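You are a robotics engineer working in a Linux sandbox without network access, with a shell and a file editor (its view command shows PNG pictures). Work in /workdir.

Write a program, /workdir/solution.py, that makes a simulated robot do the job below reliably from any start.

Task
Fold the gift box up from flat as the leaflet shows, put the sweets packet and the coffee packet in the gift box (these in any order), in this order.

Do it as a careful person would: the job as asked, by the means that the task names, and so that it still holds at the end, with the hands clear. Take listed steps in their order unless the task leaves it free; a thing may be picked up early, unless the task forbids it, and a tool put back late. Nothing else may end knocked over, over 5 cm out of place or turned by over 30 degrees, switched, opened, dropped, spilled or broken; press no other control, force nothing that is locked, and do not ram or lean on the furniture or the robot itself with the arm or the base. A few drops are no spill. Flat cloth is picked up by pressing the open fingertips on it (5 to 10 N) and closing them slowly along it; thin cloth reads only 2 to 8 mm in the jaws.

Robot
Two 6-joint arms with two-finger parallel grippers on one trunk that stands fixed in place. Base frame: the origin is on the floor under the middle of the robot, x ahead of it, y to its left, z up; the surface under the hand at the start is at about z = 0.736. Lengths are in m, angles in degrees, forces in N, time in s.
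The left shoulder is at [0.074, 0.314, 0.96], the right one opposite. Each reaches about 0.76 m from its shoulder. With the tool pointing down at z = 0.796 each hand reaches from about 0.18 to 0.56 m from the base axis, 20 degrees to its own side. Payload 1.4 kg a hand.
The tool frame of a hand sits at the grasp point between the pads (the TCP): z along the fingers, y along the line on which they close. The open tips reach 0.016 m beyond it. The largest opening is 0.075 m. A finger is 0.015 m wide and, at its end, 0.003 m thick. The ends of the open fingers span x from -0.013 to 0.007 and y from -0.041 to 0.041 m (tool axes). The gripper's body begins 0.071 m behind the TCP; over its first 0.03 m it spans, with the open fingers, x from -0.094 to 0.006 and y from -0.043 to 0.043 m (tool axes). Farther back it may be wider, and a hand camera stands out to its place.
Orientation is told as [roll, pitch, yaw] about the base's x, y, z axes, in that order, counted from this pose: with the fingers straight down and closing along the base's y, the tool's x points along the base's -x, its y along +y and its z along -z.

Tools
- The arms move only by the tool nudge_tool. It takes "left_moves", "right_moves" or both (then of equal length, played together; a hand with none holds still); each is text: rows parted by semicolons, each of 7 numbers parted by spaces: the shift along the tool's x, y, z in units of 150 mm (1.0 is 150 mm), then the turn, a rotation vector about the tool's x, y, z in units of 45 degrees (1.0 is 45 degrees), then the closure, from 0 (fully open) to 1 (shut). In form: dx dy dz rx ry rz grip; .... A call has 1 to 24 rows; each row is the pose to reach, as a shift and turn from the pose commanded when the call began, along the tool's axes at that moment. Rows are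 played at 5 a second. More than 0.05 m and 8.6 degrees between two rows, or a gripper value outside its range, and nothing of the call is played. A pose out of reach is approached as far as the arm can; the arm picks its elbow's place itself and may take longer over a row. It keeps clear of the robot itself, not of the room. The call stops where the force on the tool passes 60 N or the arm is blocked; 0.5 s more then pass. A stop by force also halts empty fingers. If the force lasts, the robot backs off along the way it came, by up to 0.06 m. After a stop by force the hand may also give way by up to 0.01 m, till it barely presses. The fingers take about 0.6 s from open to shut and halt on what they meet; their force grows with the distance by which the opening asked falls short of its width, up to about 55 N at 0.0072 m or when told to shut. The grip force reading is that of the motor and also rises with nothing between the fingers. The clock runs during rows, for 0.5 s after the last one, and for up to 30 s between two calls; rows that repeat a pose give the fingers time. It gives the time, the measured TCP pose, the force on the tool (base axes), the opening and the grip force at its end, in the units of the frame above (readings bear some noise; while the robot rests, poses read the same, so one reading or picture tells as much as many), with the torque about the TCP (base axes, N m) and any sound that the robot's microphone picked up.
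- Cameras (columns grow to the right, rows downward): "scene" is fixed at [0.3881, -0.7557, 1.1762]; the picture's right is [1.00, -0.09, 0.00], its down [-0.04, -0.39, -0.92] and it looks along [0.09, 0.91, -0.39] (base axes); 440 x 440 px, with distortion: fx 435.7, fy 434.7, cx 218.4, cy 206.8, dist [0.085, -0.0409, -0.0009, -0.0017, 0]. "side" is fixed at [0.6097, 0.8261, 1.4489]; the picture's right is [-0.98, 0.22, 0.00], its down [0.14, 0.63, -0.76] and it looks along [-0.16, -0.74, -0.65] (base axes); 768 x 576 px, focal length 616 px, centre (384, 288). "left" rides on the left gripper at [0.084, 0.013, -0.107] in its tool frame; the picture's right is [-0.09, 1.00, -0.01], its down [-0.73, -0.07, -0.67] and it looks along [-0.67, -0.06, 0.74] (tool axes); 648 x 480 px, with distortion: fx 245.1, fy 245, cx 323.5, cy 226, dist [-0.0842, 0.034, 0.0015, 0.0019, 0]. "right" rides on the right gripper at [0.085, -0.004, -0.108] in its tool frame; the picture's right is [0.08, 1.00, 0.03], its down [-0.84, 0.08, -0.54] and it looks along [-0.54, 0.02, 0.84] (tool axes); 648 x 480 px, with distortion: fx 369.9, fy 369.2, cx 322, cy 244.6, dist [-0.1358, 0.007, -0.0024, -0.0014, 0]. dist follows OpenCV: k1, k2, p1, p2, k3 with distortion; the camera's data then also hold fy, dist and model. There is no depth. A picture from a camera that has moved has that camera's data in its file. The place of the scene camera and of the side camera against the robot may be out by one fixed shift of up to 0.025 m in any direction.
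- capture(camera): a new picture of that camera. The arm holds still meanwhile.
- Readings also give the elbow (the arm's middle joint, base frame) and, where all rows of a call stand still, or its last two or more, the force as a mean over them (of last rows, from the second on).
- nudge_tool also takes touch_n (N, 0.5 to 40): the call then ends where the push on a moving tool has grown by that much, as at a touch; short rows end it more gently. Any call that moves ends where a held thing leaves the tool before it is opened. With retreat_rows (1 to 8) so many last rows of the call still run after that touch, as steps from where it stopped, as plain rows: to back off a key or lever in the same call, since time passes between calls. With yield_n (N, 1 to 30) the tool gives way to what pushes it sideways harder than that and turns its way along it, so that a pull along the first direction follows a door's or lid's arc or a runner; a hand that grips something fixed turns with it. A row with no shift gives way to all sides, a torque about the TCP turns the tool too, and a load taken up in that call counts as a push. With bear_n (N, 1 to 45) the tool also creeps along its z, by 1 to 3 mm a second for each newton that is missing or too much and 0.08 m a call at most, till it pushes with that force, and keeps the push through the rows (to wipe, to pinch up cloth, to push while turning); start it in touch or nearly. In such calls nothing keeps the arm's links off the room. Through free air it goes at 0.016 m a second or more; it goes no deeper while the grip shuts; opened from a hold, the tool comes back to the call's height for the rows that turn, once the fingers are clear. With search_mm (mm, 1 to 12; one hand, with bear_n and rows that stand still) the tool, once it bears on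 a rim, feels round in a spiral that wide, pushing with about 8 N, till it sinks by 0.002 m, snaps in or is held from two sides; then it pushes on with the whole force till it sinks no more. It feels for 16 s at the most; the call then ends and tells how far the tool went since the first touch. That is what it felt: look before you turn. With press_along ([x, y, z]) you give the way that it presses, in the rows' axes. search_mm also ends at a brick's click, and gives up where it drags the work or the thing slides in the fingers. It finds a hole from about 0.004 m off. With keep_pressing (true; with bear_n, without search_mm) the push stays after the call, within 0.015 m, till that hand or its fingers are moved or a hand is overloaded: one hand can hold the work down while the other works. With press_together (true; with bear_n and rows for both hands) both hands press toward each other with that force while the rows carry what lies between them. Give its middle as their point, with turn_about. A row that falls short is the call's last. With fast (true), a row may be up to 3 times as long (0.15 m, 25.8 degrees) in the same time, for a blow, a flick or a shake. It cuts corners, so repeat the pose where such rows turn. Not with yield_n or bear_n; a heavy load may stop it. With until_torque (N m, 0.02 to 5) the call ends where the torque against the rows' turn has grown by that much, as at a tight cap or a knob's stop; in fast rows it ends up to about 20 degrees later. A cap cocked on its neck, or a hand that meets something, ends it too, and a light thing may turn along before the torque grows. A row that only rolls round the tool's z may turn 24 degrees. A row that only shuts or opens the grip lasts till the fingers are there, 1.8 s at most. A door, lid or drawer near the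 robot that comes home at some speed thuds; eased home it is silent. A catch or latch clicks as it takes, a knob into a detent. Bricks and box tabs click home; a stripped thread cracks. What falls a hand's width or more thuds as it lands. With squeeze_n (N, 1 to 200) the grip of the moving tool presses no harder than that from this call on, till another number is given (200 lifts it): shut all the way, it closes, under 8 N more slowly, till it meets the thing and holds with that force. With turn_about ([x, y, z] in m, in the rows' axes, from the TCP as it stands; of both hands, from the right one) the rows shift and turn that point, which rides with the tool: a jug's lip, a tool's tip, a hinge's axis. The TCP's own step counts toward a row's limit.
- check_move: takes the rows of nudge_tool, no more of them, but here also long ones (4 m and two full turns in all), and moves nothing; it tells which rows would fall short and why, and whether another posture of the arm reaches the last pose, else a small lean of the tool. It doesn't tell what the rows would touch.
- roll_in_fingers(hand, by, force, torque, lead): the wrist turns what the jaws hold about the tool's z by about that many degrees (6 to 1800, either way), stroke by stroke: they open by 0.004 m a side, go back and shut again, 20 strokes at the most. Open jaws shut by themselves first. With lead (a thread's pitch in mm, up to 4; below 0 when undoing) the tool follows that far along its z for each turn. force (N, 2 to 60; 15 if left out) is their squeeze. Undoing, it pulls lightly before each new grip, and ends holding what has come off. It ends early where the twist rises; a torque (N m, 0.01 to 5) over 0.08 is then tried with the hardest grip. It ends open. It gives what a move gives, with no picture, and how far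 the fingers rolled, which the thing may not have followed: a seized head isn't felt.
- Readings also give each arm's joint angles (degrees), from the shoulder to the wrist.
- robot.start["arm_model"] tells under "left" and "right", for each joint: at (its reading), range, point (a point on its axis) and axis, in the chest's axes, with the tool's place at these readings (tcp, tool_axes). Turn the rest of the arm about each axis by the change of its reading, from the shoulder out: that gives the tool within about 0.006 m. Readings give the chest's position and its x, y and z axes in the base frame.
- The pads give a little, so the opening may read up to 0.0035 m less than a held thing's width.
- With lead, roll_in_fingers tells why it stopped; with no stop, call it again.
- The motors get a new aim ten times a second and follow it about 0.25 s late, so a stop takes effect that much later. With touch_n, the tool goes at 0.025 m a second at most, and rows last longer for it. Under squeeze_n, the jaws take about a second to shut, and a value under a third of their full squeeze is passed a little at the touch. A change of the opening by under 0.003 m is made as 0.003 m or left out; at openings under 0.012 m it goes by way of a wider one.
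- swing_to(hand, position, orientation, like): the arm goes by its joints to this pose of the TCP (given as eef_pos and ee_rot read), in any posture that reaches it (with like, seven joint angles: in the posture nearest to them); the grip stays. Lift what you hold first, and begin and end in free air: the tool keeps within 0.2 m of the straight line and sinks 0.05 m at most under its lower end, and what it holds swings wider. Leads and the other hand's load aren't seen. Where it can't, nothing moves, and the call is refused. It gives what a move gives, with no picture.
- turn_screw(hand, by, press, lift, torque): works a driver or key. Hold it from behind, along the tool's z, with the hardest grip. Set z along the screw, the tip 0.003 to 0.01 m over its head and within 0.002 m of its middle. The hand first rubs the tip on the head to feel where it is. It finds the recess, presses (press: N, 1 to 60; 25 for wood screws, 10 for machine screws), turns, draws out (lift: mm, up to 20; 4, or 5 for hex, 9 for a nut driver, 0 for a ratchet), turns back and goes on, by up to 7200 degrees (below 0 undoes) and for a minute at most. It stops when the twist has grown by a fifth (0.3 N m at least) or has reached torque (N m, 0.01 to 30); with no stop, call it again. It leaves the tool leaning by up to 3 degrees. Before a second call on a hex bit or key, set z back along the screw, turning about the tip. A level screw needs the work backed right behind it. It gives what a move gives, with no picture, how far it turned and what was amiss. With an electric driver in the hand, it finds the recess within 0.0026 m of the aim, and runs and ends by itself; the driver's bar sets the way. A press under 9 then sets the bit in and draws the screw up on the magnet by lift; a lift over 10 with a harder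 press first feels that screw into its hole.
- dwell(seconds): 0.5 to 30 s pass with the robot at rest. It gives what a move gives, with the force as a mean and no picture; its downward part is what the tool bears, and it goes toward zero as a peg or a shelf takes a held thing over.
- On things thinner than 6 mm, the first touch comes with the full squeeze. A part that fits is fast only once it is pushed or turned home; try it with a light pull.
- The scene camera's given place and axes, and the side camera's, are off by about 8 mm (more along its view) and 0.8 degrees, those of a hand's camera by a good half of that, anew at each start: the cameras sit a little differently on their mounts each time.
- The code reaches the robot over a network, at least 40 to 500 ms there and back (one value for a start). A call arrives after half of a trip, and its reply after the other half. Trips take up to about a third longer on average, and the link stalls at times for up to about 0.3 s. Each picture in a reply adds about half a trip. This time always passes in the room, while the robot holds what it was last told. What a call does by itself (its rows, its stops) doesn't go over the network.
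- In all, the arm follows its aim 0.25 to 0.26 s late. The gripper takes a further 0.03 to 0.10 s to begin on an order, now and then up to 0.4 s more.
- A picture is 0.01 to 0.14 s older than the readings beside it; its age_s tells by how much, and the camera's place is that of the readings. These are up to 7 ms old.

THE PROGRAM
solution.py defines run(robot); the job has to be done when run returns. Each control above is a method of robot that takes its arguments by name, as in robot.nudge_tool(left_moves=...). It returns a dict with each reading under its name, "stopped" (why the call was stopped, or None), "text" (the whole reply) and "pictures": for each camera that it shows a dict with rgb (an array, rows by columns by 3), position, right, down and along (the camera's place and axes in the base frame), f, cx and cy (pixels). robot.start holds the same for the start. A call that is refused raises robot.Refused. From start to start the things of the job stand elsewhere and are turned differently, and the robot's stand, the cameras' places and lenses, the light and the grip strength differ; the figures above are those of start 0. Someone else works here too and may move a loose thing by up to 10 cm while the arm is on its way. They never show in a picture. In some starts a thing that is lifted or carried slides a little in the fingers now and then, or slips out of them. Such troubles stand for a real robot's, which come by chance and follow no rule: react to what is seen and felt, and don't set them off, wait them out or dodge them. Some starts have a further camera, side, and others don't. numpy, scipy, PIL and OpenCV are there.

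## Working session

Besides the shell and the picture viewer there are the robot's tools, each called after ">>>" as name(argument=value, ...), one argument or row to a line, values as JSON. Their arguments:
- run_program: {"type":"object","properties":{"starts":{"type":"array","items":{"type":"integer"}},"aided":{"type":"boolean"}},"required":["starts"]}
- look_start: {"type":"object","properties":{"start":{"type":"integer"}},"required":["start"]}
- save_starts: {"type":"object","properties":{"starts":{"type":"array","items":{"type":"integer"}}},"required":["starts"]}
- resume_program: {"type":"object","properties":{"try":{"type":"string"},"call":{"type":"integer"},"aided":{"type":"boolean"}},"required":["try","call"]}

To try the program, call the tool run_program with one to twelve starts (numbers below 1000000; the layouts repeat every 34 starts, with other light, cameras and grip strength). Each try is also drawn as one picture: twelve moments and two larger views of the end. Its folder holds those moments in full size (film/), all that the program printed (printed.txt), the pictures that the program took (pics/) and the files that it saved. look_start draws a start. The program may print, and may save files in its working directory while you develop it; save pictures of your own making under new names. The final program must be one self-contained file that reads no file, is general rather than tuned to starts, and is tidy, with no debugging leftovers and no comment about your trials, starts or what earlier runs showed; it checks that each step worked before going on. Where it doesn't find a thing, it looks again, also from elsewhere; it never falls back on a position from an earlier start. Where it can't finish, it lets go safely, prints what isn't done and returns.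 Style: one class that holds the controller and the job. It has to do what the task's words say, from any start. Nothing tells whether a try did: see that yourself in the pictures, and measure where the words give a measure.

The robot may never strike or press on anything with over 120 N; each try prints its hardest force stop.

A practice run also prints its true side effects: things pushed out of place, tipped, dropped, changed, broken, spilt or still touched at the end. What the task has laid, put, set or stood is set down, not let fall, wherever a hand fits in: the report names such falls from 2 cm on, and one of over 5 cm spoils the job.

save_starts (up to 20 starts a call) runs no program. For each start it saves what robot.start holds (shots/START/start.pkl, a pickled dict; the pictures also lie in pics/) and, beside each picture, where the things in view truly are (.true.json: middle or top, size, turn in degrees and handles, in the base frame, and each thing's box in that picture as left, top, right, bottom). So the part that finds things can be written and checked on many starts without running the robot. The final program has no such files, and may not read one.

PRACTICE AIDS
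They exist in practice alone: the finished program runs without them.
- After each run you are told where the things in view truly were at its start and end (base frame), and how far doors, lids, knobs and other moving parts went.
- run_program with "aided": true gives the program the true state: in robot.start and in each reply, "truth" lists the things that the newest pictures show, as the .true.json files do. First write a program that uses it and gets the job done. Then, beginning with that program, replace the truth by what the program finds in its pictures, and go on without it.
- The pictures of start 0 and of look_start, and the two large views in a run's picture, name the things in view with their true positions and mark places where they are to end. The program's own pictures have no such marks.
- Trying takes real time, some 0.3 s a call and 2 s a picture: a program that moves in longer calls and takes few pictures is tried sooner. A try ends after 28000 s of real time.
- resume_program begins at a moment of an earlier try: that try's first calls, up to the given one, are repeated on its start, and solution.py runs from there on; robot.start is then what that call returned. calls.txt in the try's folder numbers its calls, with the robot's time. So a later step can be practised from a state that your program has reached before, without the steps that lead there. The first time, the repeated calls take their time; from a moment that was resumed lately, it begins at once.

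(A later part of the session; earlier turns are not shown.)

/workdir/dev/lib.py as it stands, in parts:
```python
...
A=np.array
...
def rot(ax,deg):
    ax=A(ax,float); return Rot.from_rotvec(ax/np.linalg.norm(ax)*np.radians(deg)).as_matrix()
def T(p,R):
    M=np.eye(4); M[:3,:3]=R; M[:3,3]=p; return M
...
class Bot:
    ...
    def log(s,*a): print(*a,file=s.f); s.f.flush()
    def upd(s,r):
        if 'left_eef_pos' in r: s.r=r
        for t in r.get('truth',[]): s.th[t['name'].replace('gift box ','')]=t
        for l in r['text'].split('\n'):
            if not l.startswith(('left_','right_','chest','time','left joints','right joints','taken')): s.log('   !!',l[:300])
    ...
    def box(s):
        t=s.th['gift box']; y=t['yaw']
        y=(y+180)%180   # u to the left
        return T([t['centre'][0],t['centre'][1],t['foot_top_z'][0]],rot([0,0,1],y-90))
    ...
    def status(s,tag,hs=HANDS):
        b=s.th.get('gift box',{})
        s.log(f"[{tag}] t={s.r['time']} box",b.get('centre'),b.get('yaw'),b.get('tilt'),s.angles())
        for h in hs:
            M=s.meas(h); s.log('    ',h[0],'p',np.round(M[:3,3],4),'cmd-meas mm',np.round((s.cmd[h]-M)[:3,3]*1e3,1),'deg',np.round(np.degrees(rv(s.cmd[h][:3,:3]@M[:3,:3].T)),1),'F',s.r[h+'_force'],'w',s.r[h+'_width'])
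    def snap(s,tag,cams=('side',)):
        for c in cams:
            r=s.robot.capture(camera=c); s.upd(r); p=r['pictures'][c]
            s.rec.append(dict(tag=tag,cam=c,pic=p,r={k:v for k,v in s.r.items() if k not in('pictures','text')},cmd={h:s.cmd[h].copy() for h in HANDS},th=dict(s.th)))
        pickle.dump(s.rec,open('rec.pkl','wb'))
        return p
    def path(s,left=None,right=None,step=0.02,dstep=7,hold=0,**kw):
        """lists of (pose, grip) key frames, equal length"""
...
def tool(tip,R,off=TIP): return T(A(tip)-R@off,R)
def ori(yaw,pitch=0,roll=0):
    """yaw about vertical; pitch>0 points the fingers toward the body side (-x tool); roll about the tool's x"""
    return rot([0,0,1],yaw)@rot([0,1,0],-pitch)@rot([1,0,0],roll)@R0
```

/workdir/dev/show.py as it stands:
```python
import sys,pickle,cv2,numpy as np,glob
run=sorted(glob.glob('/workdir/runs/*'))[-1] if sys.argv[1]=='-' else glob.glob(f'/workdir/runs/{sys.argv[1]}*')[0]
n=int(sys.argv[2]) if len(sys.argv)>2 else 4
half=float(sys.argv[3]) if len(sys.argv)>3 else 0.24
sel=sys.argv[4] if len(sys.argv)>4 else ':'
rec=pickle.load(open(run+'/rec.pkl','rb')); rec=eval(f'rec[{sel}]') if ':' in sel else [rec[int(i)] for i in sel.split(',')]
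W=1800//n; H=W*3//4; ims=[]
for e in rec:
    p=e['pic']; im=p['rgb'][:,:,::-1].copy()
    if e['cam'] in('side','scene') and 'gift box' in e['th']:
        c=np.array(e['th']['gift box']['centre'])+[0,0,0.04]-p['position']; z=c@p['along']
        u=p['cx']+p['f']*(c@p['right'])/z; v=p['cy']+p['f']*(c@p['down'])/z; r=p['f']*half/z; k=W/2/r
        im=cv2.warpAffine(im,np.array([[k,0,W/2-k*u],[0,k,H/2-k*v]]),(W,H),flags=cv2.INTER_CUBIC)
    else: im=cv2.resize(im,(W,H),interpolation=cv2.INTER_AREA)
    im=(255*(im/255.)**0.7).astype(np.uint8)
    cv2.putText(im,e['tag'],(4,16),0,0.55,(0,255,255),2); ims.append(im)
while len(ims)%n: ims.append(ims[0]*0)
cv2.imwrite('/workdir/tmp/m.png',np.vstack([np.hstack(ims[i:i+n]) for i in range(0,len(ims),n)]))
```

```bash
cd /workdir; cat $(ls -d runs/* | tail -1)/log.txt; python3 dev/show.py - 5
```

```text
[above] t=2.4 box [0.407, -0.094, 0.732] -87.0 0 
     l p [ 0.3867 -0.0134  0.9018] cmd-meas mm [10.6  1.  -5.6] deg [ 0.4 -1.4 -0.8] F [-8.8, 6.5, -1.8] w 0.0
     r p [ 0.248  -0.1562  0.9035] cmd-meas mm [-0.2  1.7 -6.5] deg [-0.4 -0.4  1.8] F [1.2, -1.4, 1.8] w 0.0
[near] t=5.1 box [0.407, -0.094, 0.732] -87.0 0 
     l p [ 0.3956 -0.019   0.7813] cmd-meas mm [  1.7   6.6 -15.1] deg [ 1.4 -0.  -0.4] F [-0.5, -0.8, 3.2] w 0.0
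     r p [ 0.2611 -0.1537  0.772 ] cmd-meas mm [-1.1 -1.1 -5. ] deg [-0.3 -0.5  1.7] F [0.1, -2.0, 1.8] w 0.0
[l0.0] t=6.5 box [0.407, -0.094, 0.732] -87.0 0 
     l p [ 0.3966 -0.0203  0.7622] cmd-meas mm [  0.7   7.9 -16. ] deg [ 1.6  0.2 -0.3] F [-0.4, -0.8, 2.8] w 0.0
[l-0.01] t=7.5 box [0.407, -0.094, 0.732] -87.0 0 
     l p [ 0.3959 -0.0194  0.7527] cmd-meas mm [  1.4   7.  -16.5] deg [ 1.6  0.1 -0.2] F [-0.9, -1.2, 3.8] w 0.0
[l-0.02] t=8.5 box [0.407, -0.094, 0.732] -87.0 0 
     l p [ 0.3958 -0.0193  0.7518] cmd-meas mm [  1.5   6.9 -25.6] deg [ 1.6  0.1 -0.2] F [-4.6, 4.1, 8.2] w 0.0
[r0.0] t=9.9 box [0.407, -0.094, 0.732] -87.0 0 
     r p [ 0.262  -0.1527  0.7525] cmd-meas mm [-2.  -2.1 -5.5] deg [-0.6 -0.2  1. ] F [0.8, 0.4, 2.9] w 0.0
[r-0.005] t=10.8 box [0.407, -0.094, 0.732] -87.0 0 
     r p [ 0.2622 -0.1525  0.747 ] cmd-meas mm [-2.2 -2.3 -5. ] deg [-0.6 -0.2  1. ] F [1.4, 0.2, 5.1] w 0.0
[r-0.012] t=11.8 box [0.407, -0.094, 0.732] -87.0 0 
     r p [ 0.2621 -0.1524  0.7466] cmd-meas mm [ -2.1  -2.4 -11.6] deg [-0.4 -0.   0.8] F [-1.0, -1.6, 13.8] w 0.0
[rx-0.135] t=13.8 box [0.407, -0.094, 0.732] -87.0 0 
     r p [ 0.2641 -0.1543  0.7469] cmd-meas mm [10.9  0.3 -7.9] deg [ 0.3 -1.3  0.6] F [-7.4, -1.1, 10.8] w 0.0
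[rx-0.125] t=14.9 box [0.407, -0.094, 0.732] -87.0 0 
     r p [ 0.2651 -0.1545  0.747 ] cmd-meas mm [19.8  1.  -8. ] deg [ 0.3 -3.2  0.5] F [-9.5, 0.2, 10.7] w 0.0
[rx-0.115] t=15.9 box [0.407, -0.094, 0.732] -87.0 0 
     r p [ 0.2662 -0.1549  0.7467] cmd-meas mm [28.7  2.  -7.7] deg [ 0.3 -5.2  0.6] F [-9.5, -0.3, 11.1] w 0.0
[a0] t=17.2 box [0.407, -0.094, 0.732] -87.0 0 
     r p [ 0.2745 -0.1558  0.7473] cmd-meas mm [20.9  2.9 -0.3] deg [ 0.3 -3.9  0.5] F [-3.6, -1.6, 1.2] w 0.0
[a10] t=18.4 box [0.407, -0.094, 0.732] -87.0 0 
     r p [ 0.2827 -0.1556  0.7486] cmd-meas mm [13.5  2.7  5.1] deg [ 0.1 -2.5  0.5] F [-3.3, -0.1, -1.3] w 0.0
[a20] t=19.6 box [0.407, -0.094, 0.732] -87.0 0 
     r p [ 0.2832 -0.1557  0.751 ] cmd-meas mm [15.1  2.9  9.1] deg [ 0.5 -2.8  0.3] F [-3.6, -0.8, -3.7] w 0.0
   !! right hand out of reach, approached as far as the arm can: row 2 (row 2: the arm would meet the other arm; short by 0.006 m and 0.0 degrees)
[a40] t=20.8 box [0.407, -0.094, 0.732] -87.0 0 
     r p [ 0.2884 -0.1547  0.7536] cmd-meas mm [18.2  2.4 18.1] deg [ 0.5 -2.4  0.2] F [-1.4, -0.3, -5.0] w 0.0
   !! right hand out of reach, approached as far as the arm can: row 1 (row 1: the arm would meet the other arm; short by 0.004 m and 0.0 degrees)
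[a60] t=21.8 box [0.407, -0.094, 0.732] -87.0 0 
     r p [ 0.2884 -0.1547  0.7536] cmd-meas mm [31.   3.  26.7] deg [ 0.5 -2.3  0.2] F [-1.0, 0.1, -3.0] w 0.0
   !! right hand out of reach, approached as far as the arm can: row 1 (row 1: the arm would meet the other arm; short by 0.004 m and 0.0 degrees)
[a80] t=22.7 box [0.407, -0.094, 0.732] -87.0 0 
     r p [ 0.2884 -0.1547  0.7536] cmd-meas mm [46.6  3.9 31.2] deg [ 0.5 -2.3  0.2] F [-0.8, 0.4, -3.1] w 0.0
   !! right hand out of reach, approached as far as the arm can: row 1 (row 1: the arm would meet the other arm; short by 0.005 m and 0.0 degrees)
[a100] t=23.7 box [0.407, -0.094, 0.732] -87.0 0 
     r p [ 0.2884 -0.1547  0.7536] cmd-meas mm [63.3  4.7 31.2] deg [ 0.5 -2.3  0.2] F [-1.6, 1.1, -2.8] w 0.0
[rel] t=25.5 box [0.407, -0.094, 0.732] -87.0 0 
     l p [ 0.3959 -0.0194  0.7517] cmd-meas mm [  1.4   7.  -25.5] deg [ 1.6  0.1 -0.2] F [-3.5, 2.4, 9.2] w 0.0
     r p [ 0.2146 -0.1622  0.7621] cmd-meas mm [55.4  7.9 24.9] deg [ 1.  -2.3 -1. ] F [4.6, 2.3, -2.0] w 0.0
[10s] t=36.3 box [0.407, -0.094, 0.732] -87.0 0 
     l p [ 0.3959 -0.0194  0.7517] cmd-meas mm [  1.4   7.  -25.5] deg [ 1.6  0.1 -0.2] F [-4.4, 3.3, 9.2] w 0.0
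     r p [ 0.2158 -0.1606  0.7618] cmd-meas mm [54.2  6.3 25.2] deg [ 0.7 -2.  -0.6] F [3.7, 2.1, -3.1] w 0.0
```

View /workdir/tmp/m.png

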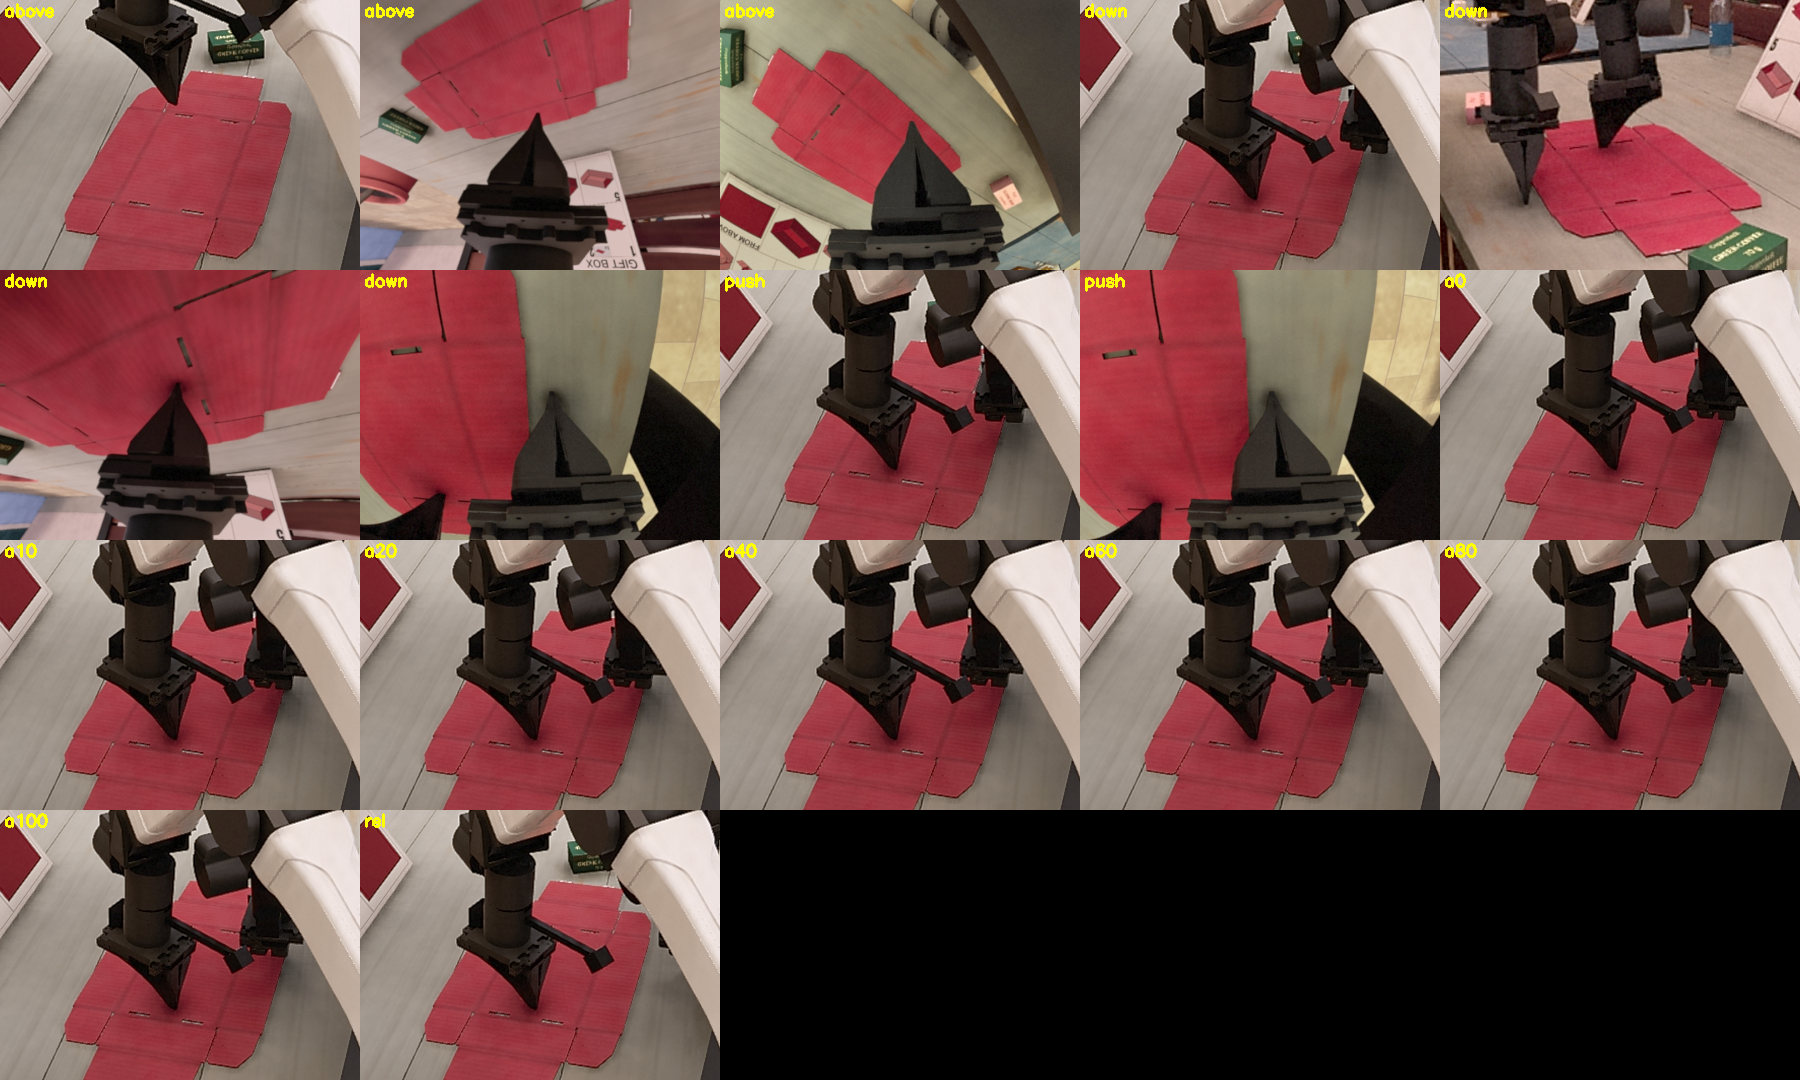

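```bash
cd /workdir; cat > solution.py <<'E'
import sys; sys.path.insert(0,'/workdir/dev')
from lib import *
def run(robot):
    b=Bot(robot); B=b.box()   # box frame: x away, y left
    P=lambda x,y,z:(B@A([x,y,z,1]))[:3]; RB=B[:3,:3]
    RL=RB@ori(-90,25); RR=RB@ori(90,0,-15); F=A([-0.003,0.0375,0.016])
    b.path(left=[(tool(P(0.0,0.09,0.15),RL),1)],right=[(tool(P(-0.14,-0.07,0.12),RR,F),0)])
    b.path(left=[tool(P(0.0,0.09,0.02),RL)],right=[tool(P(-0.133,-0.07,0.02),RR,F)])
    b.path(left=[tool(P(0.0,0.09,-0.025),RL)],right=[tool(P(-0.133,-0.07,-0.010),RR,F)],step=0.005)
    b.snap('down',('scene','left','right'));b.status('down')
    b.path(right=[tool(P(-0.133,-0.07,-0.002),RR,F)],step=0.005); b.status('ease',['right'])
    for x in (-0.115,-0.105):
        b.path(right=[tool(P(x,-0.07,-0.002),RR,F)],step=0.005); b.status(f'rx{x}',['right'])
    b.snap('push',('scene','right'))
    for a in (10,20,30):
        r=0.04; t=np.radians(a)
        b.path(right=[tool(P(-0.0665-r*np.cos(t),-0.07,0.004+0.059*np.sin(t)),RR,F)],step=0.005); b.snap(f'a{a}',['scene']); b.status(f'a{a}',['right'])
    b.path(right=[tool(P(-0.145,-0.07,0.03),RR,F)]); b.snap('rel',['scene']); b.status('rel',['right'])
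    for a in (45,70,90,110,130):
        t=np.radians(a)
        b.path(right=[tool(P(-0.14,-0.07,0.004),RR,F),tool(P(-0.11,-0.07,0.004),RR,F),tool(P(-0.0665+0.008-0.035*np.cos(t),-0.07,0.004+0.035*np.sin(t)),RR,F)],step=0.01); b.snap(f'a{a}',['scene']); b.status(f'a{a}',['right'])
        b.path(right=[tool(P(-0.14,-0.07,0.03),RR,F)]); b.status('rel',[])
    b.upd(robot.dwell(seconds=10)); b.status('10s');b.snap('rel',['scene'])
E
```

```text
(no output)
```

>>> run_program(
  starts=[4],
  aided=true,
)

```text
start 4: the program ran to its end; ended at 53 s after 36 calls; force stops 0; side effects: giftbox is still touched; picture: runs/005_start4/film.png
truly, at the start (base frame, m): gift box middle [0.407, -0.094, 0.732], turned -87.0 degrees; sweets packet middle [0.253, 0.223, 0.745], turned -95.0 degrees; gift box inside top [0.411, -0.094, 0.734], turned -87.0 degrees; coffee packet middle [0.424, -0.394, 0.749], turned 28.0 degrees; gift box left front ear middle [0.306, 0.036, 0.732], turned to 0.0 degrees (shut 90.0, open 0.0); gift box left outer wall middle [0.4, 0.044, 0.732], turned to 0.0 degrees (shut 90.0, open 0.0); gift box left wall top middle [0.398, 0.076, 0.732], turned to 0.0 degrees (shut 90.0, open 0.0); gift box left inner wall middle [0.397, 0.108, 0.732], turned to 0.0 degrees (shut 90.0, open 0.0); gift box front wall middle [0.311, -0.099, 0.732], turned to 0.0 degrees (shut 90.0, open 0.0); gift box right front ear middle [0.319, -0.233, 0.732], turned to 0.0 degrees (shut 90.0, open 0.0); gift box right wall top middle [0.415, -0.263, 0.732], turned to 0.0 degrees (shut 90.0, open 0.0); gift box left back ear middle [0.494, 0.045, 0.732], turned to 0.0 degrees (shut 90.0, open 0.0); gift box right outer wall middle [0.414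, -0.231, 0.732], turned to 0.0 degrees (shut 90.0, open 0.0); gift box right inner wall middle [0.417, -0.295, 0.732], turned to 0.0 degrees (shut 90.0, open 0.0); gift box back wall middle [0.502, -0.089, 0.732], turned to 0.0 degrees (shut 90.0, open 0.0); gift box right back ear middle [0.508, -0.224, 0.732], turned to 0.0 degrees (shut 90.0, open 0.0)
truly, at the end (base frame, m): gift box middle [0.41, -0.096, 0.732], turned -86.0 degrees; sweets packet middle [0.253, 0.223, 0.745], turned -95.0 degrees; gift box inside top [0.414, -0.095, 0.734], turned -86.0 degrees; coffee packet middle [0.424, -0.394, 0.749], turned 28.0 degrees; gift box left outer wall middle [0.401, 0.042, 0.732], turned to 0.0 degrees (shut 90.0, open 0.0); gift box left wall top middle [0.399, 0.074, 0.732], turned to -0.0 degrees (shut 90.0, open 0.0); gift box right front ear middle [0.325, -0.236, 0.732], turned to -0.0 degrees (shut 90.0, open 0.0); gift box front wall middle [0.315, -0.102, 0.732], turned to 0.0 degrees (shut 90.0, open 0.0); gift box left back ear middle [0.495, 0.045, 0.732], turned to 0.0 degrees (shut 90.0, open 0.0); gift box left inner wall middle [0.397, 0.106, 0.732], turned to -0.0 degrees (shut 90.0, open 0.0); gift box left front ear middle [0.307, 0.033, 0.732], turned to 0.0 degrees (shut 90.0, open 0.0); gift box right outer wall middle [0.419, -0.233, 0.732], turned to -0.0 degrees (shut 90.0, open 0.0); gift box back wall middle [0.505, -0.089, 0.732], turned to 0.0 degrees (shut 90.0, open 0.0); gift box right wall top middle [0.421, -0.265, 0.732], turned to -0.0 degrees (shut 90.0, open 0.0); gift box right inner wall middle [0.423, -0.297, 0.732], turned to -0.0 degrees (shut 90.0, open 0.0); gift box right back ear middle [0.513, -0.224, 0.732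], turned to -0.0 degrees (shut 90.0, open 0.0)
truly, parts that move: gift box left front ear turns from 90 (shut) to 0 (open) degrees: 0 at the start, 0 to 0 on the way, 0 at the end; gift box left outer wall turns from 90 (shut) to 0 (open) degrees: 0 at the start, 0 to 0 on the way, 0 at the end; gift box left wall top turns from 90 (shut) to 0 (open) degrees: 0 at the start, 0 to 0 on the way, -0 at the end; gift box left inner wall turns from 90 (shut) to 0 (open) degrees: 0 at the start, 0 to 0 on the way, -0 at the end; gift box front wall turns from 90 (shut) to 0 (open) degrees: 0 at the start, 0 to 0 on the way, 0 at the end; gift box right front ear turns from 90 (shut) to 0 (open) degrees: 0 at the start, 0 to 0 on the way, -0 at the end; gift box right wall top turns from 90 (shut) to 0 (open) degrees: 0 at the start, 0 to 0 on the way, -0 at the end; gift box left back ear turns from 90 (shut) to 0 (open) degrees: 0 at the start, 0 to 0 on the way, 0 at the end
```

```bash
cd /workdir; cat $(ls -d runs/* | tail -1)/log.txt; python3 dev/show.py - 5
```

```text
[down] t=7.9 box [0.407, -0.094, 0.732] -87.0 0 
     l p [0.4049 0.0027 0.7527] cmd-meas mm [ -3.1   2.6 -33.5] deg [-0.1  0.8 -0.7] F [-4.9, 4.7, 15.5] w 0.0
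     r p [ 0.3098 -0.1669  0.7566] cmd-meas mm [  0.2  -5.3 -10.4] deg [-0.9 -0.5  0.1] F [-3.3, 1.3, 11.6] w 0.075
[ease] t=9.4 box [0.407, -0.094, 0.732] -87.0 0 
     r p [ 0.31   -0.1668  0.757 ] cmd-meas mm [ 0.  -5.4 -2.8] deg [-0.9 -0.5  0.1] F [-1.1, 2.5, 7.1] w 0.075
[rx-0.115] t=10.8 box [0.407, -0.094, 0.732] -87.0 0 
     r p [ 0.3114 -0.1677  0.7558] cmd-meas mm [16.6 -3.5 -1.6] deg [-1.  -2.4  0.3] F [-9.3, 0.0, 8.7] w 0.075
[rx-0.105] t=11.8 box [0.407, -0.094, 0.732] -87.0 0 
     r p [ 0.3129 -0.1681  0.7541] cmd-meas mm [25.1 -2.6  0.1] deg [-0.9 -4.4  0.4] F [-10.6, 1.0, 9.0] w 0.075
[a10] t=13.6 box [0.41, -0.095, 0.732] -86.0 0 
     r p [ 0.3234 -0.1725  0.7586] cmd-meas mm [13.7  1.7 11.8] deg [-0.1 -2.9  0.3] F [-2.1, 0.6, -3.7] w 0.075
[a20] t=14.9 box [0.41, -0.095, 0.732] -86.0 0 
     r p [ 0.3302 -0.1701  0.7684] cmd-meas mm [ 8.7 -0.6 11.9] deg [-0.3 -1.7  0.1] F [-2.1, 1.0, -4.8] w 0.075
[a30] t=16.1 box [0.41, -0.095, 0.732] -86.0 0 
     r p [ 0.3334 -0.1687  0.7784] cmd-meas mm [ 8.5 -1.8 11.3] deg [-0.4 -1.5  0.1] F [-2.0, 1.2, -4.1] w 0.075
[rel] t=17.5 box [0.41, -0.095, 0.732] -86.0 0 
     r p [ 0.2937 -0.1762  0.7805] cmd-meas mm [4.4 3.4 5.7] deg [ 0.8 -2.7 -0.9] F [4.6, 3.1, -2.7] w 0.075
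[a45] t=20.2 box [0.41, -0.095, 0.732] -86.0 0 
     r p [ 0.3578 -0.1679  0.782 ] cmd-meas mm [ 1.9 -1.7  2.9] deg [-0.2  0.3  0.5] F [-2.5, -0.1, -2.5] w 0.075
[rel] t=21.6 box [0.41, -0.095, 0.732] -86.0 0 
[a70] t=24.6 box [0.41, -0.095, 0.732] -86.0 0 
     r p [ 0.3694 -0.1698  0.7895] cmd-meas mm [3.1 0.9 3.5] deg [-0.   0.6  0.6] F [-3.4, -0.1, -0.9] w 0.075
[rel] t=26.2 box [0.41, -0.095, 0.732] -86.0 0 
[a90] t=29.4 box [0.41, -0.095, 0.732] -86.0 0 
     r p [ 0.3864 -0.165   0.7984] cmd-meas mm [-2.  -3.3 -3.2] deg [-0.7  1.9  0.6] F [-5.9, -1.1, 1.5] w 0.075
[rel] t=31.2 box [0.41, -0.095, 0.732] -86.0 0 
[a110] t=34.6 box [0.41, -0.095, 0.732] -86.0 0 
     r p [ 0.3981 -0.1654  0.798 ] cmd-meas mm [-1.7 -2.3 -5. ] deg [-0.5  1.9  0.7] F [-5.3, -2.2, 1.2] w 0.075
[rel] t=36.4 box [0.41, -0.095, 0.732] -86.0 0 
[a130] t=39.8 box [0.41, -0.095, 0.732] -86.0 0 
     r p [ 0.4082 -0.1654  0.7938] cmd-meas mm [-1.3 -1.7 -6.8] deg [-0.3  2.1  0.8] F [-6.0, -2.0, 1.7] w 0.075
[rel] t=41.8 box [0.41, -0.095, 0.732] -86.0 0 
[10s] t=52.4 box [0.41, -0.096, 0.732] -86.0 0 
     l p [4.060e-01 4.000e-04 7.531e-01] cmd-meas mm [ -4.2   4.9 -33.9] deg [ 0.7  0.8 -0.5] F [-5.3, 4.3, 14.8] w 0.0
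     r p [ 0.3001 -0.1725  0.7809] cmd-meas mm [ 2.9 -0.   5.3] deg [ 0.5 -2.3 -0.5] F [5.1, 1.5, -2.1] w 0.075
```

View /workdir/tmp/m.png

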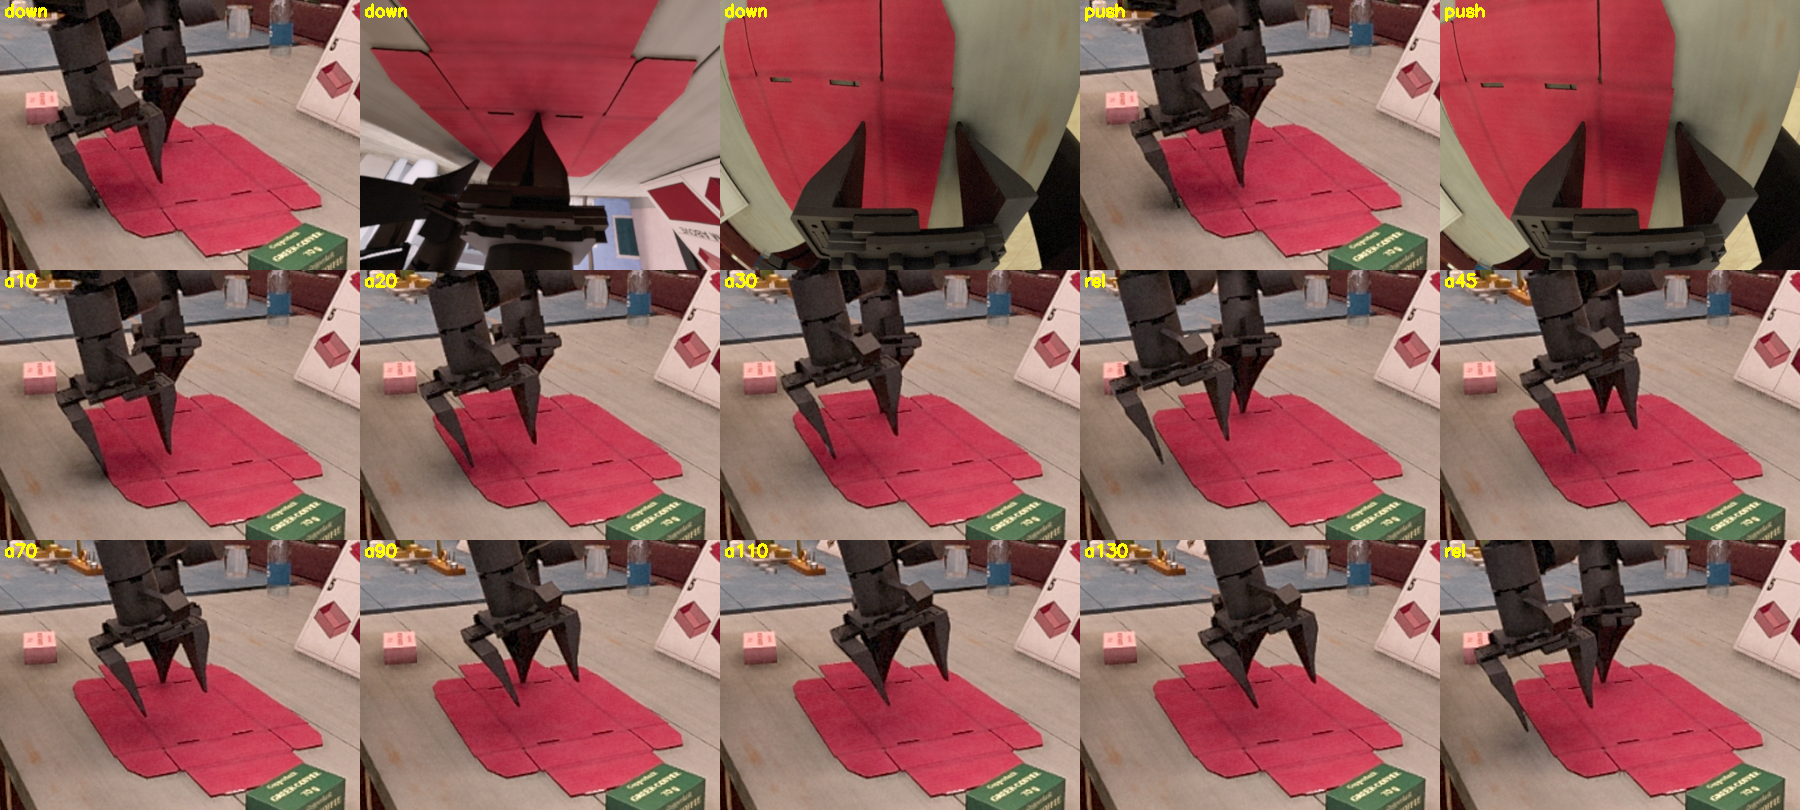

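```bash
cd /workdir; cat > solution.py <<'E'
import sys; sys.path.insert(0,'/workdir/dev')
from lib import *
def run(robot):
    b=Bot(robot)
    def fr():
        global B,RB
        B=b.box(); RB=B[:3,:3]
    P=lambda x,y,z:(B@A([x,y,z,1]))[:3]
    fr()
    F=A([-0.003,0.0375,0.016]); G=A([-0.003,-0.0375,0.016])
    # single hand
    RR=RB@ori(90,0,-2)
    b.path(right=[(tool(P(-0.133,-0.03,0.10),RR,F),0)])
    b.path(right=[(tool(P(-0.133,-0.03,0.02),RR,F),0)])
    b.path(right=[(tool(P(-0.133,-0.03,-0.012),RR,F),0)],step=0.005); b.snap('down',('scene','right'));b.status('down',['right'])
    b.path(right=[(b.cmd['right'],0.3)],hold=5,squeeze_n=8); b.snap('sq',('scene','right'));b.status('sq',['right']); b.log(b.r['right_grasp_force'])
    M=b.cmd['right'].copy(); piv=P(-0.06,-0.03,0.0)
    for a in (8,16,24):
        Rr=rot(RB[:,1],a); b.path(right=[T(piv-Rr@piv,Rr)@M],dstep=2); b.snap(f'roll{a}',('scene',));b.status(f'roll{a}',['right'])
    b.path(right=[(b.cmd['right'],0)],hold=3,squeeze_n=200); b.status('open',['right'])
    b.path(right=[(tool(P(-0.14,-0.03,0.08),RR,F),0)]); b.snap('rel',('scene',)); b.status('rel',['right'])
    fr()
    RL=RB@ori(-90,25)
    b.path(left=[(tool(P(0.01,0.07,0.15),RL),0)])
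    b.path(left=[tool(P(0.01,0.07,0.02),RL)]); b.path(left=[tool(P(0.01,0.07,-0.035),RL)],step=0.005); b.status('hold',['left'])
    for ph in (10,30):
        fr(); RR=RB@ori(90,0,-ph); y=-0.06
        b.path(right=[(tool(P(-0.135,y,0.04),RR,F),0)])
        b.path(right=[tool(P(-0.133,y,-0.008),RR,F)],step=0.005); b.status('down',['right'])
        b.path(right=[tool(P(-0.133,y,0.0),RR,F),tool(P(-0.10,y,0.0),RR,F)],step=0.005); b.status('push',['right'])
        for z in (0.004,0.008,0.012,0.016,0.022,0.03):
            b.path(right=[tool(P(-0.10,y,z),RR,F)],step=0.002); b.status(f'z{z}',['right'])
            if z in (0.008,0.016): b.snap(f'z{z}',('scene','right'))
        b.path(right=[(tool(P(-0.15,y,0.04),RR,F),0)]); b.status('rel',[])
E
```

```text
(no output)
```

>>> run_program(
  starts=[4],
  aided=true,
)

```text
start 4: the program ran to its end; ended at 51 s after 48 calls; force stops 0; side effects: none; picture: runs/006_start4/film.png
truly, at the start (base frame, m): gift box middle [0.407, -0.094, 0.732], turned -87.0 degrees; sweets packet middle [0.253, 0.223, 0.745], turned -95.0 degrees; gift box inside top [0.411, -0.094, 0.734], turned -87.0 degrees; coffee packet middle [0.424, -0.394, 0.749], turned 28.0 degrees; gift box left front ear middle [0.306, 0.036, 0.732], turned to 0.0 degrees (shut 90.0, open 0.0); gift box left outer wall middle [0.4, 0.044, 0.732], turned to 0.0 degrees (shut 90.0, open 0.0); gift box left wall top middle [0.398, 0.076, 0.732], turned to 0.0 degrees (shut 90.0, open 0.0); gift box left inner wall middle [0.397, 0.108, 0.732], turned to 0.0 degrees (shut 90.0, open 0.0); gift box front wall middle [0.311, -0.099, 0.732], turned to 0.0 degrees (shut 90.0, open 0.0); gift box right front ear middle [0.319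, -0.233, 0.732], turned to 0.0 degrees (shut 90.0, open 0.0); gift box right wall top middle [0.415, -0.263, 0.732], turned to 0.0 degrees (shut 90.0, open 0.0); gift box left back ear middle [0.494, 0.045, 0.732], turned to 0.0 degrees (shut 90.0, open 0.0); gift box right outer wall middle [0.414, -0.231, 0.732], turned to 0.0 degrees (shut 90.0, open 0.0); gift box right inner wall middle [0.417, -0.295, 0.732], turned to 0.0 degrees (shut 90.0, open 0.0); gift box back wall middle [0.502, -0.089, 0.732], turned to 0.0 degrees (shut 90.0, open 0.0); gift box right back ear middle [0.508, -0.224, 0.732], turned to 0.0 degrees (shut 90.0, open 0.0)
truly, at the end (base frame, m): gift box middle [0.407, -0.094, 0.732], turned -87.0 degrees; sweets packet middle [0.253, 0.223, 0.745], turned -95.0 degrees; gift box inside top [0.411, -0.094, 0.734], turned -87.0 degrees; coffee packet middle [0.424, -0.394, 0.749], turned 28.0 degrees; gift box right front ear middle [0.319, -0.233, 0.732], turned to 0.0 degrees (shut 90.0, open 0.0); gift box front wall middle [0.311, -0.099, 0.732], turned to 0.0 degrees (shut 90.0, open 0.0); gift box right outer wall middle [0.414, -0.231, 0.732], turned to 0.0 degrees (shut 90.0, open 0.0); gift box right wall top middle [0.415, -0.263, 0.732], turned to 0.0 degrees (shut 90.0, open 0.0); gift box right inner wall middle [0.417, -0.295, 0.732], turned to 0.0 degrees (shut 90.0, open 0.0); gift box left front ear middle [0.306, 0.036, 0.732], turned to 0.0 degrees (shut 90.0, open 0.0); gift box right back ear middle [0.508, -0.224, 0.732], turned to 0.0 degrees (shut 90.0, open 0.0); gift box left outer wall middle [0.4, 0.044, 0.732], turned to 0.0 degrees (shut 90.0, open 0.0); gift box left wall top middle [0.398, 0.076, 0.732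], turned to 0.0 degrees (shut 90.0, open 0.0); gift box left inner wall middle [0.397, 0.108, 0.732], turned to 0.0 degrees (shut 90.0, open 0.0); gift box back wall middle [0.502, -0.089, 0.732], turned to 0.0 degrees (shut 90.0, open 0.0); gift box left back ear middle [0.494, 0.045, 0.732], turned to 0.0 degrees (shut 90.0, open 0.0)
truly, parts that move: gift box left front ear turns from 90 (shut) to 0 (open) degrees: 0 at the start, 0 to 0 on the way, 0 at the end; gift box left outer wall turns from 90 (shut) to 0 (open) degrees: 0 at the start, 0 to 0 on the way, 0 at the end; gift box left wall top turns from 90 (shut) to 0 (open) degrees: 0 at the start, 0 to 0 on the way, 0 at the end; gift box left inner wall turns from 90 (shut) to 0 (open) degrees: 0 at the start, 0 to 0 on the way, 0 at the end; gift box front wall turns from 90 (shut) to 0 (open) degrees: 0 at the start, 0 to 0 on the way, 0 at the end; gift box right front ear turns from 90 (shut) to 0 (open) degrees: 0 at the start, 0 to 0 on the way, 0 at the end; gift box right wall top turns from 90 (shut) to 0 (open) degrees: 0 at the start, 0 to 0 on the way, 0 at the end; gift box left back ear turns from 90 (shut) to 0 (open) degrees: 0 at the start, 0 to 0 on the way, 0 at the end
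```

```bash
cd /workdir; cat $(ls -d runs/* | tail -1)/log.txt; python3 dev/show.py - 4 0.17
```

```text
   !! right hand out of reach, approached as far as the arm can: row 12 (row 12: the arm would meet the other arm; short by 0.009 m and 4.0 degrees)
[down] t=6.4 box [0.407, -0.094, 0.732] -87.0 0 
     r p [ 0.3124 -0.1527  0.7733] cmd-meas mm [  0.4  20.7 -37. ] deg [-1.6 -0.7 18.5] F [0.5, -0.3, 3.4] w 0.075
[sq] t=9.9 box [0.407, -0.094, 0.732] -87.0 0 
     r p [ 0.3129 -0.1527  0.7723] cmd-meas mm [ -0.1  20.7 -36. ] deg [-1.6 -0.5 18.5] F [2.1, 0.9, 3.0] w 0.054
0.0
[roll8] t=11.8 box [0.407, -0.094, 0.732] -87.0 0 
     r p [ 0.3129 -0.1552  0.7743] cmd-meas mm [  1.   23.3 -33. ] deg [-0.3  1.6 17.8] F [-6.0, -1.9, 0.6] w 0.054
[roll16] t=13.4 box [0.407, -0.094, 0.732] -87.0 0 
     r p [ 0.3176 -0.1547  0.7785] cmd-meas mm [ -2.   22.9 -32.5] deg [-0.3  2.2 17.6] F [-6.2, -2.3, 1.0] w 0.054
[roll24] t=14.9 box [0.407, -0.094, 0.732] -87.0 0 
     r p [ 0.3191 -0.1567  0.7809] cmd-meas mm [ -1.1  25.  -30.4] deg [-0.2  2.2 17.6] F [-6.6, -2.0, 1.7] w 0.054
[open] t=17.1 box [0.407, -0.094, 0.732] -87.0 0 
     r p [ 0.3172 -0.1563  0.7819] cmd-meas mm [  0.8  24.6 -31.4] deg [-0.   1.8 17.5] F [0.1, -0.5, 0.1] w 0.075
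[rel] t=18.5 box [0.407, -0.094, 0.732] -87.0 0 
     r p [ 0.3005 -0.154   0.8567] cmd-meas mm [  5.3  21.7 -28.4] deg [-0.8 -2.9 16.4] F [5.1, 3.0, 0.8] w 0.075
   !! left hand out of reach, approached as far as the arm can: row 1 (row 1: the arm would meet the other arm; short by 0.011 m and 6.0 degrees)
   !! left hand out of reach, approached as far as the arm can: row 2 (row 2: the arm would meet the other arm; short by 0.022 m and 0.0 degrees)
   !! left hand out of reach, approached as far as the arm can: row 1 (row 1: the arm would meet the other arm; short by 0.005 m and 0.0 degrees)
[hold] t=21.3 box [0.407, -0.094, 0.732] -87.0 0 
     l p [0.2701 0.03   0.9311] cmd-meas mm [ 142.7  -44.1 -221.9] deg [-18.4 -18.8 -84.4] F [2.6, -2.4, 1.7] w 0.075
[down] t=25.2 box [0.407, -0.094, 0.732] -87.0 0 
     r p [ 0.2998 -0.1796  0.7796] cmd-meas mm [ 11.8  17.5 -34.3] deg [-1.3 -0.9 17.4] F [-0.8, 0.7, 3.7] w 0.075
[push] t=27.6 box [0.407, -0.094, 0.732] -87.0 0 
     r p [ 0.3301 -0.1882  0.7837] cmd-meas mm [ 14.4  27.8 -30.4] deg [-1.6  0.4 17.7] F [-5.0, -2.8, 0.1] w 0.075
[z0.004] t=28.7 box [0.407, -0.094, 0.732] -87.0 0 
     r p [ 0.3275 -0.19    0.7841] cmd-meas mm [ 17.   29.6 -26.8] deg [-0.9 -0.3 17.6] F [-5.4, -0.9, -1.0] w 0.075
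[z0.008] t=29.7 box [0.407, -0.094, 0.732] -87.0 0 
     r p [ 0.3257 -0.1917  0.7845] cmd-meas mm [ 18.8  31.3 -23.2] deg [-0.6 -0.7 17.6] F [-3.2, 0.0, -2.7] w 0.075
[z0.012] t=31.0 box [0.407, -0.094, 0.732] -87.0 0 
     r p [ 0.3261 -0.1928  0.7865] cmd-meas mm [ 18.4  32.4 -21.2] deg [-0.2 -1.1 17.6] F [-2.0, 1.0, -4.1] w 0.075
[z0.016] t=32.0 box [0.407, -0.094, 0.732] -87.0 0 
     r p [ 0.3248 -0.1937  0.7886] cmd-meas mm [ 19.7  33.3 -19.3] deg [ 0.2 -1.6 17.6] F [-0.5, 0.4, -4.8] w 0.075
[z0.022] t=33.6 box [0.407, -0.094, 0.732] -87.0 0 
     r p [ 0.3241 -0.1941  0.7937] cmd-meas mm [ 20.4  33.7 -18.4] deg [ 0.1 -1.6 17.6] F [-0.6, 1.0, -3.3] w 0.075
[z0.03] t=35.0 box [0.407, -0.094, 0.732] -87.0 0 
     r p [ 0.3252 -0.1935  0.8011] cmd-meas mm [ 19.3  33.1 -17.8] deg [ 0.2 -1.6 17.6] F [-1.7, 0.0, -4.2] w 0.075
[rel] t=36.2 box [0.407, -0.094, 0.732] -87.0 0 
   !! right hand out of reach, approached as far as the arm can: row 3 (row 3: the arm would meet the other arm; short by 0.002 m and 5.0 degrees)
[down] t=40.0 box [0.407, -0.094, 0.732] -87.0 0 
     r p [ 0.287  -0.1791  0.7874] cmd-meas mm [ 14.9  16.5 -31.8] deg [-1.3 -6.1 16.9] F [1.6, 0.0, 3.0] w 0.075
[push] t=42.4 box [0.407, -0.094, 0.732] -87.0 0 
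     r p [ 0.3102 -0.1946  0.7888] cmd-meas mm [ 24.7  33.7 -25.2] deg [-0.1 -5.6 18.1] F [-3.6, -2.9, 2.1] w 0.075
[z0.004] t=43.4 box [0.407, -0.094, 0.732] -87.0 0 
     r p [ 0.3127 -0.1924  0.7901] cmd-meas mm [ 22.2  31.5 -22.5] deg [-0.4 -5.4 17.9] F [-3.8, -2.3, 0.3] w 0.075
[z0.008] t=44.4 box [0.407, -0.094, 0.732] -87.0 0 
     r p [ 0.3131 -0.1922  0.7908] cmd-meas mm [ 21.8  31.3 -19.2] deg [-0.3 -5.3 17.8] F [-3.0, -0.5, -2.0] w 0.075
[z0.012] t=45.8 box [0.407, -0.094, 0.732] -87.0 0 
     r p [ 0.3133 -0.1933  0.7914] cmd-meas mm [ 21.6  32.4 -15.8] deg [ 0.  -5.6 17.8] F [-0.9, 0.3, -4.1] w 0.075
[z0.016] t=46.8 box [0.407, -0.094, 0.732] -87.0 0 
     r p [ 0.3144 -0.1928  0.7965] cmd-meas mm [ 20.5  31.9 -16.9] deg [-0.1 -5.3 17.8] F [-1.2, 0.5, -4.0] w 0.075
[z0.022] t=48.3 box [0.407, -0.094, 0.732] -87.0 0 
     r p [ 0.3142 -0.1934  0.8022] cmd-meas mm [ 20.7  32.5 -16.6] deg [-0.1 -5.5 17.8] F [-1.4, 0.9, -5.3] w 0.075
[z0.03] t=49.7 box [0.407, -0.094, 0.732] -87.0 0 
     r p [ 0.3159 -0.193   0.8093] cmd-meas mm [ 19.   32.1 -15.7] deg [-0.1 -5.4 17.9] F [-0.9, 0.5, -3.6] w 0.075
   !! right hand out of reach, approached as far as the arm can: row 3 (row 3: the arm would meet the other arm; short by 0.017 m and 0.0 degrees)
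[rel] t=51.0 box [0.407, -0.094, 0.732] -87.0 0 
```

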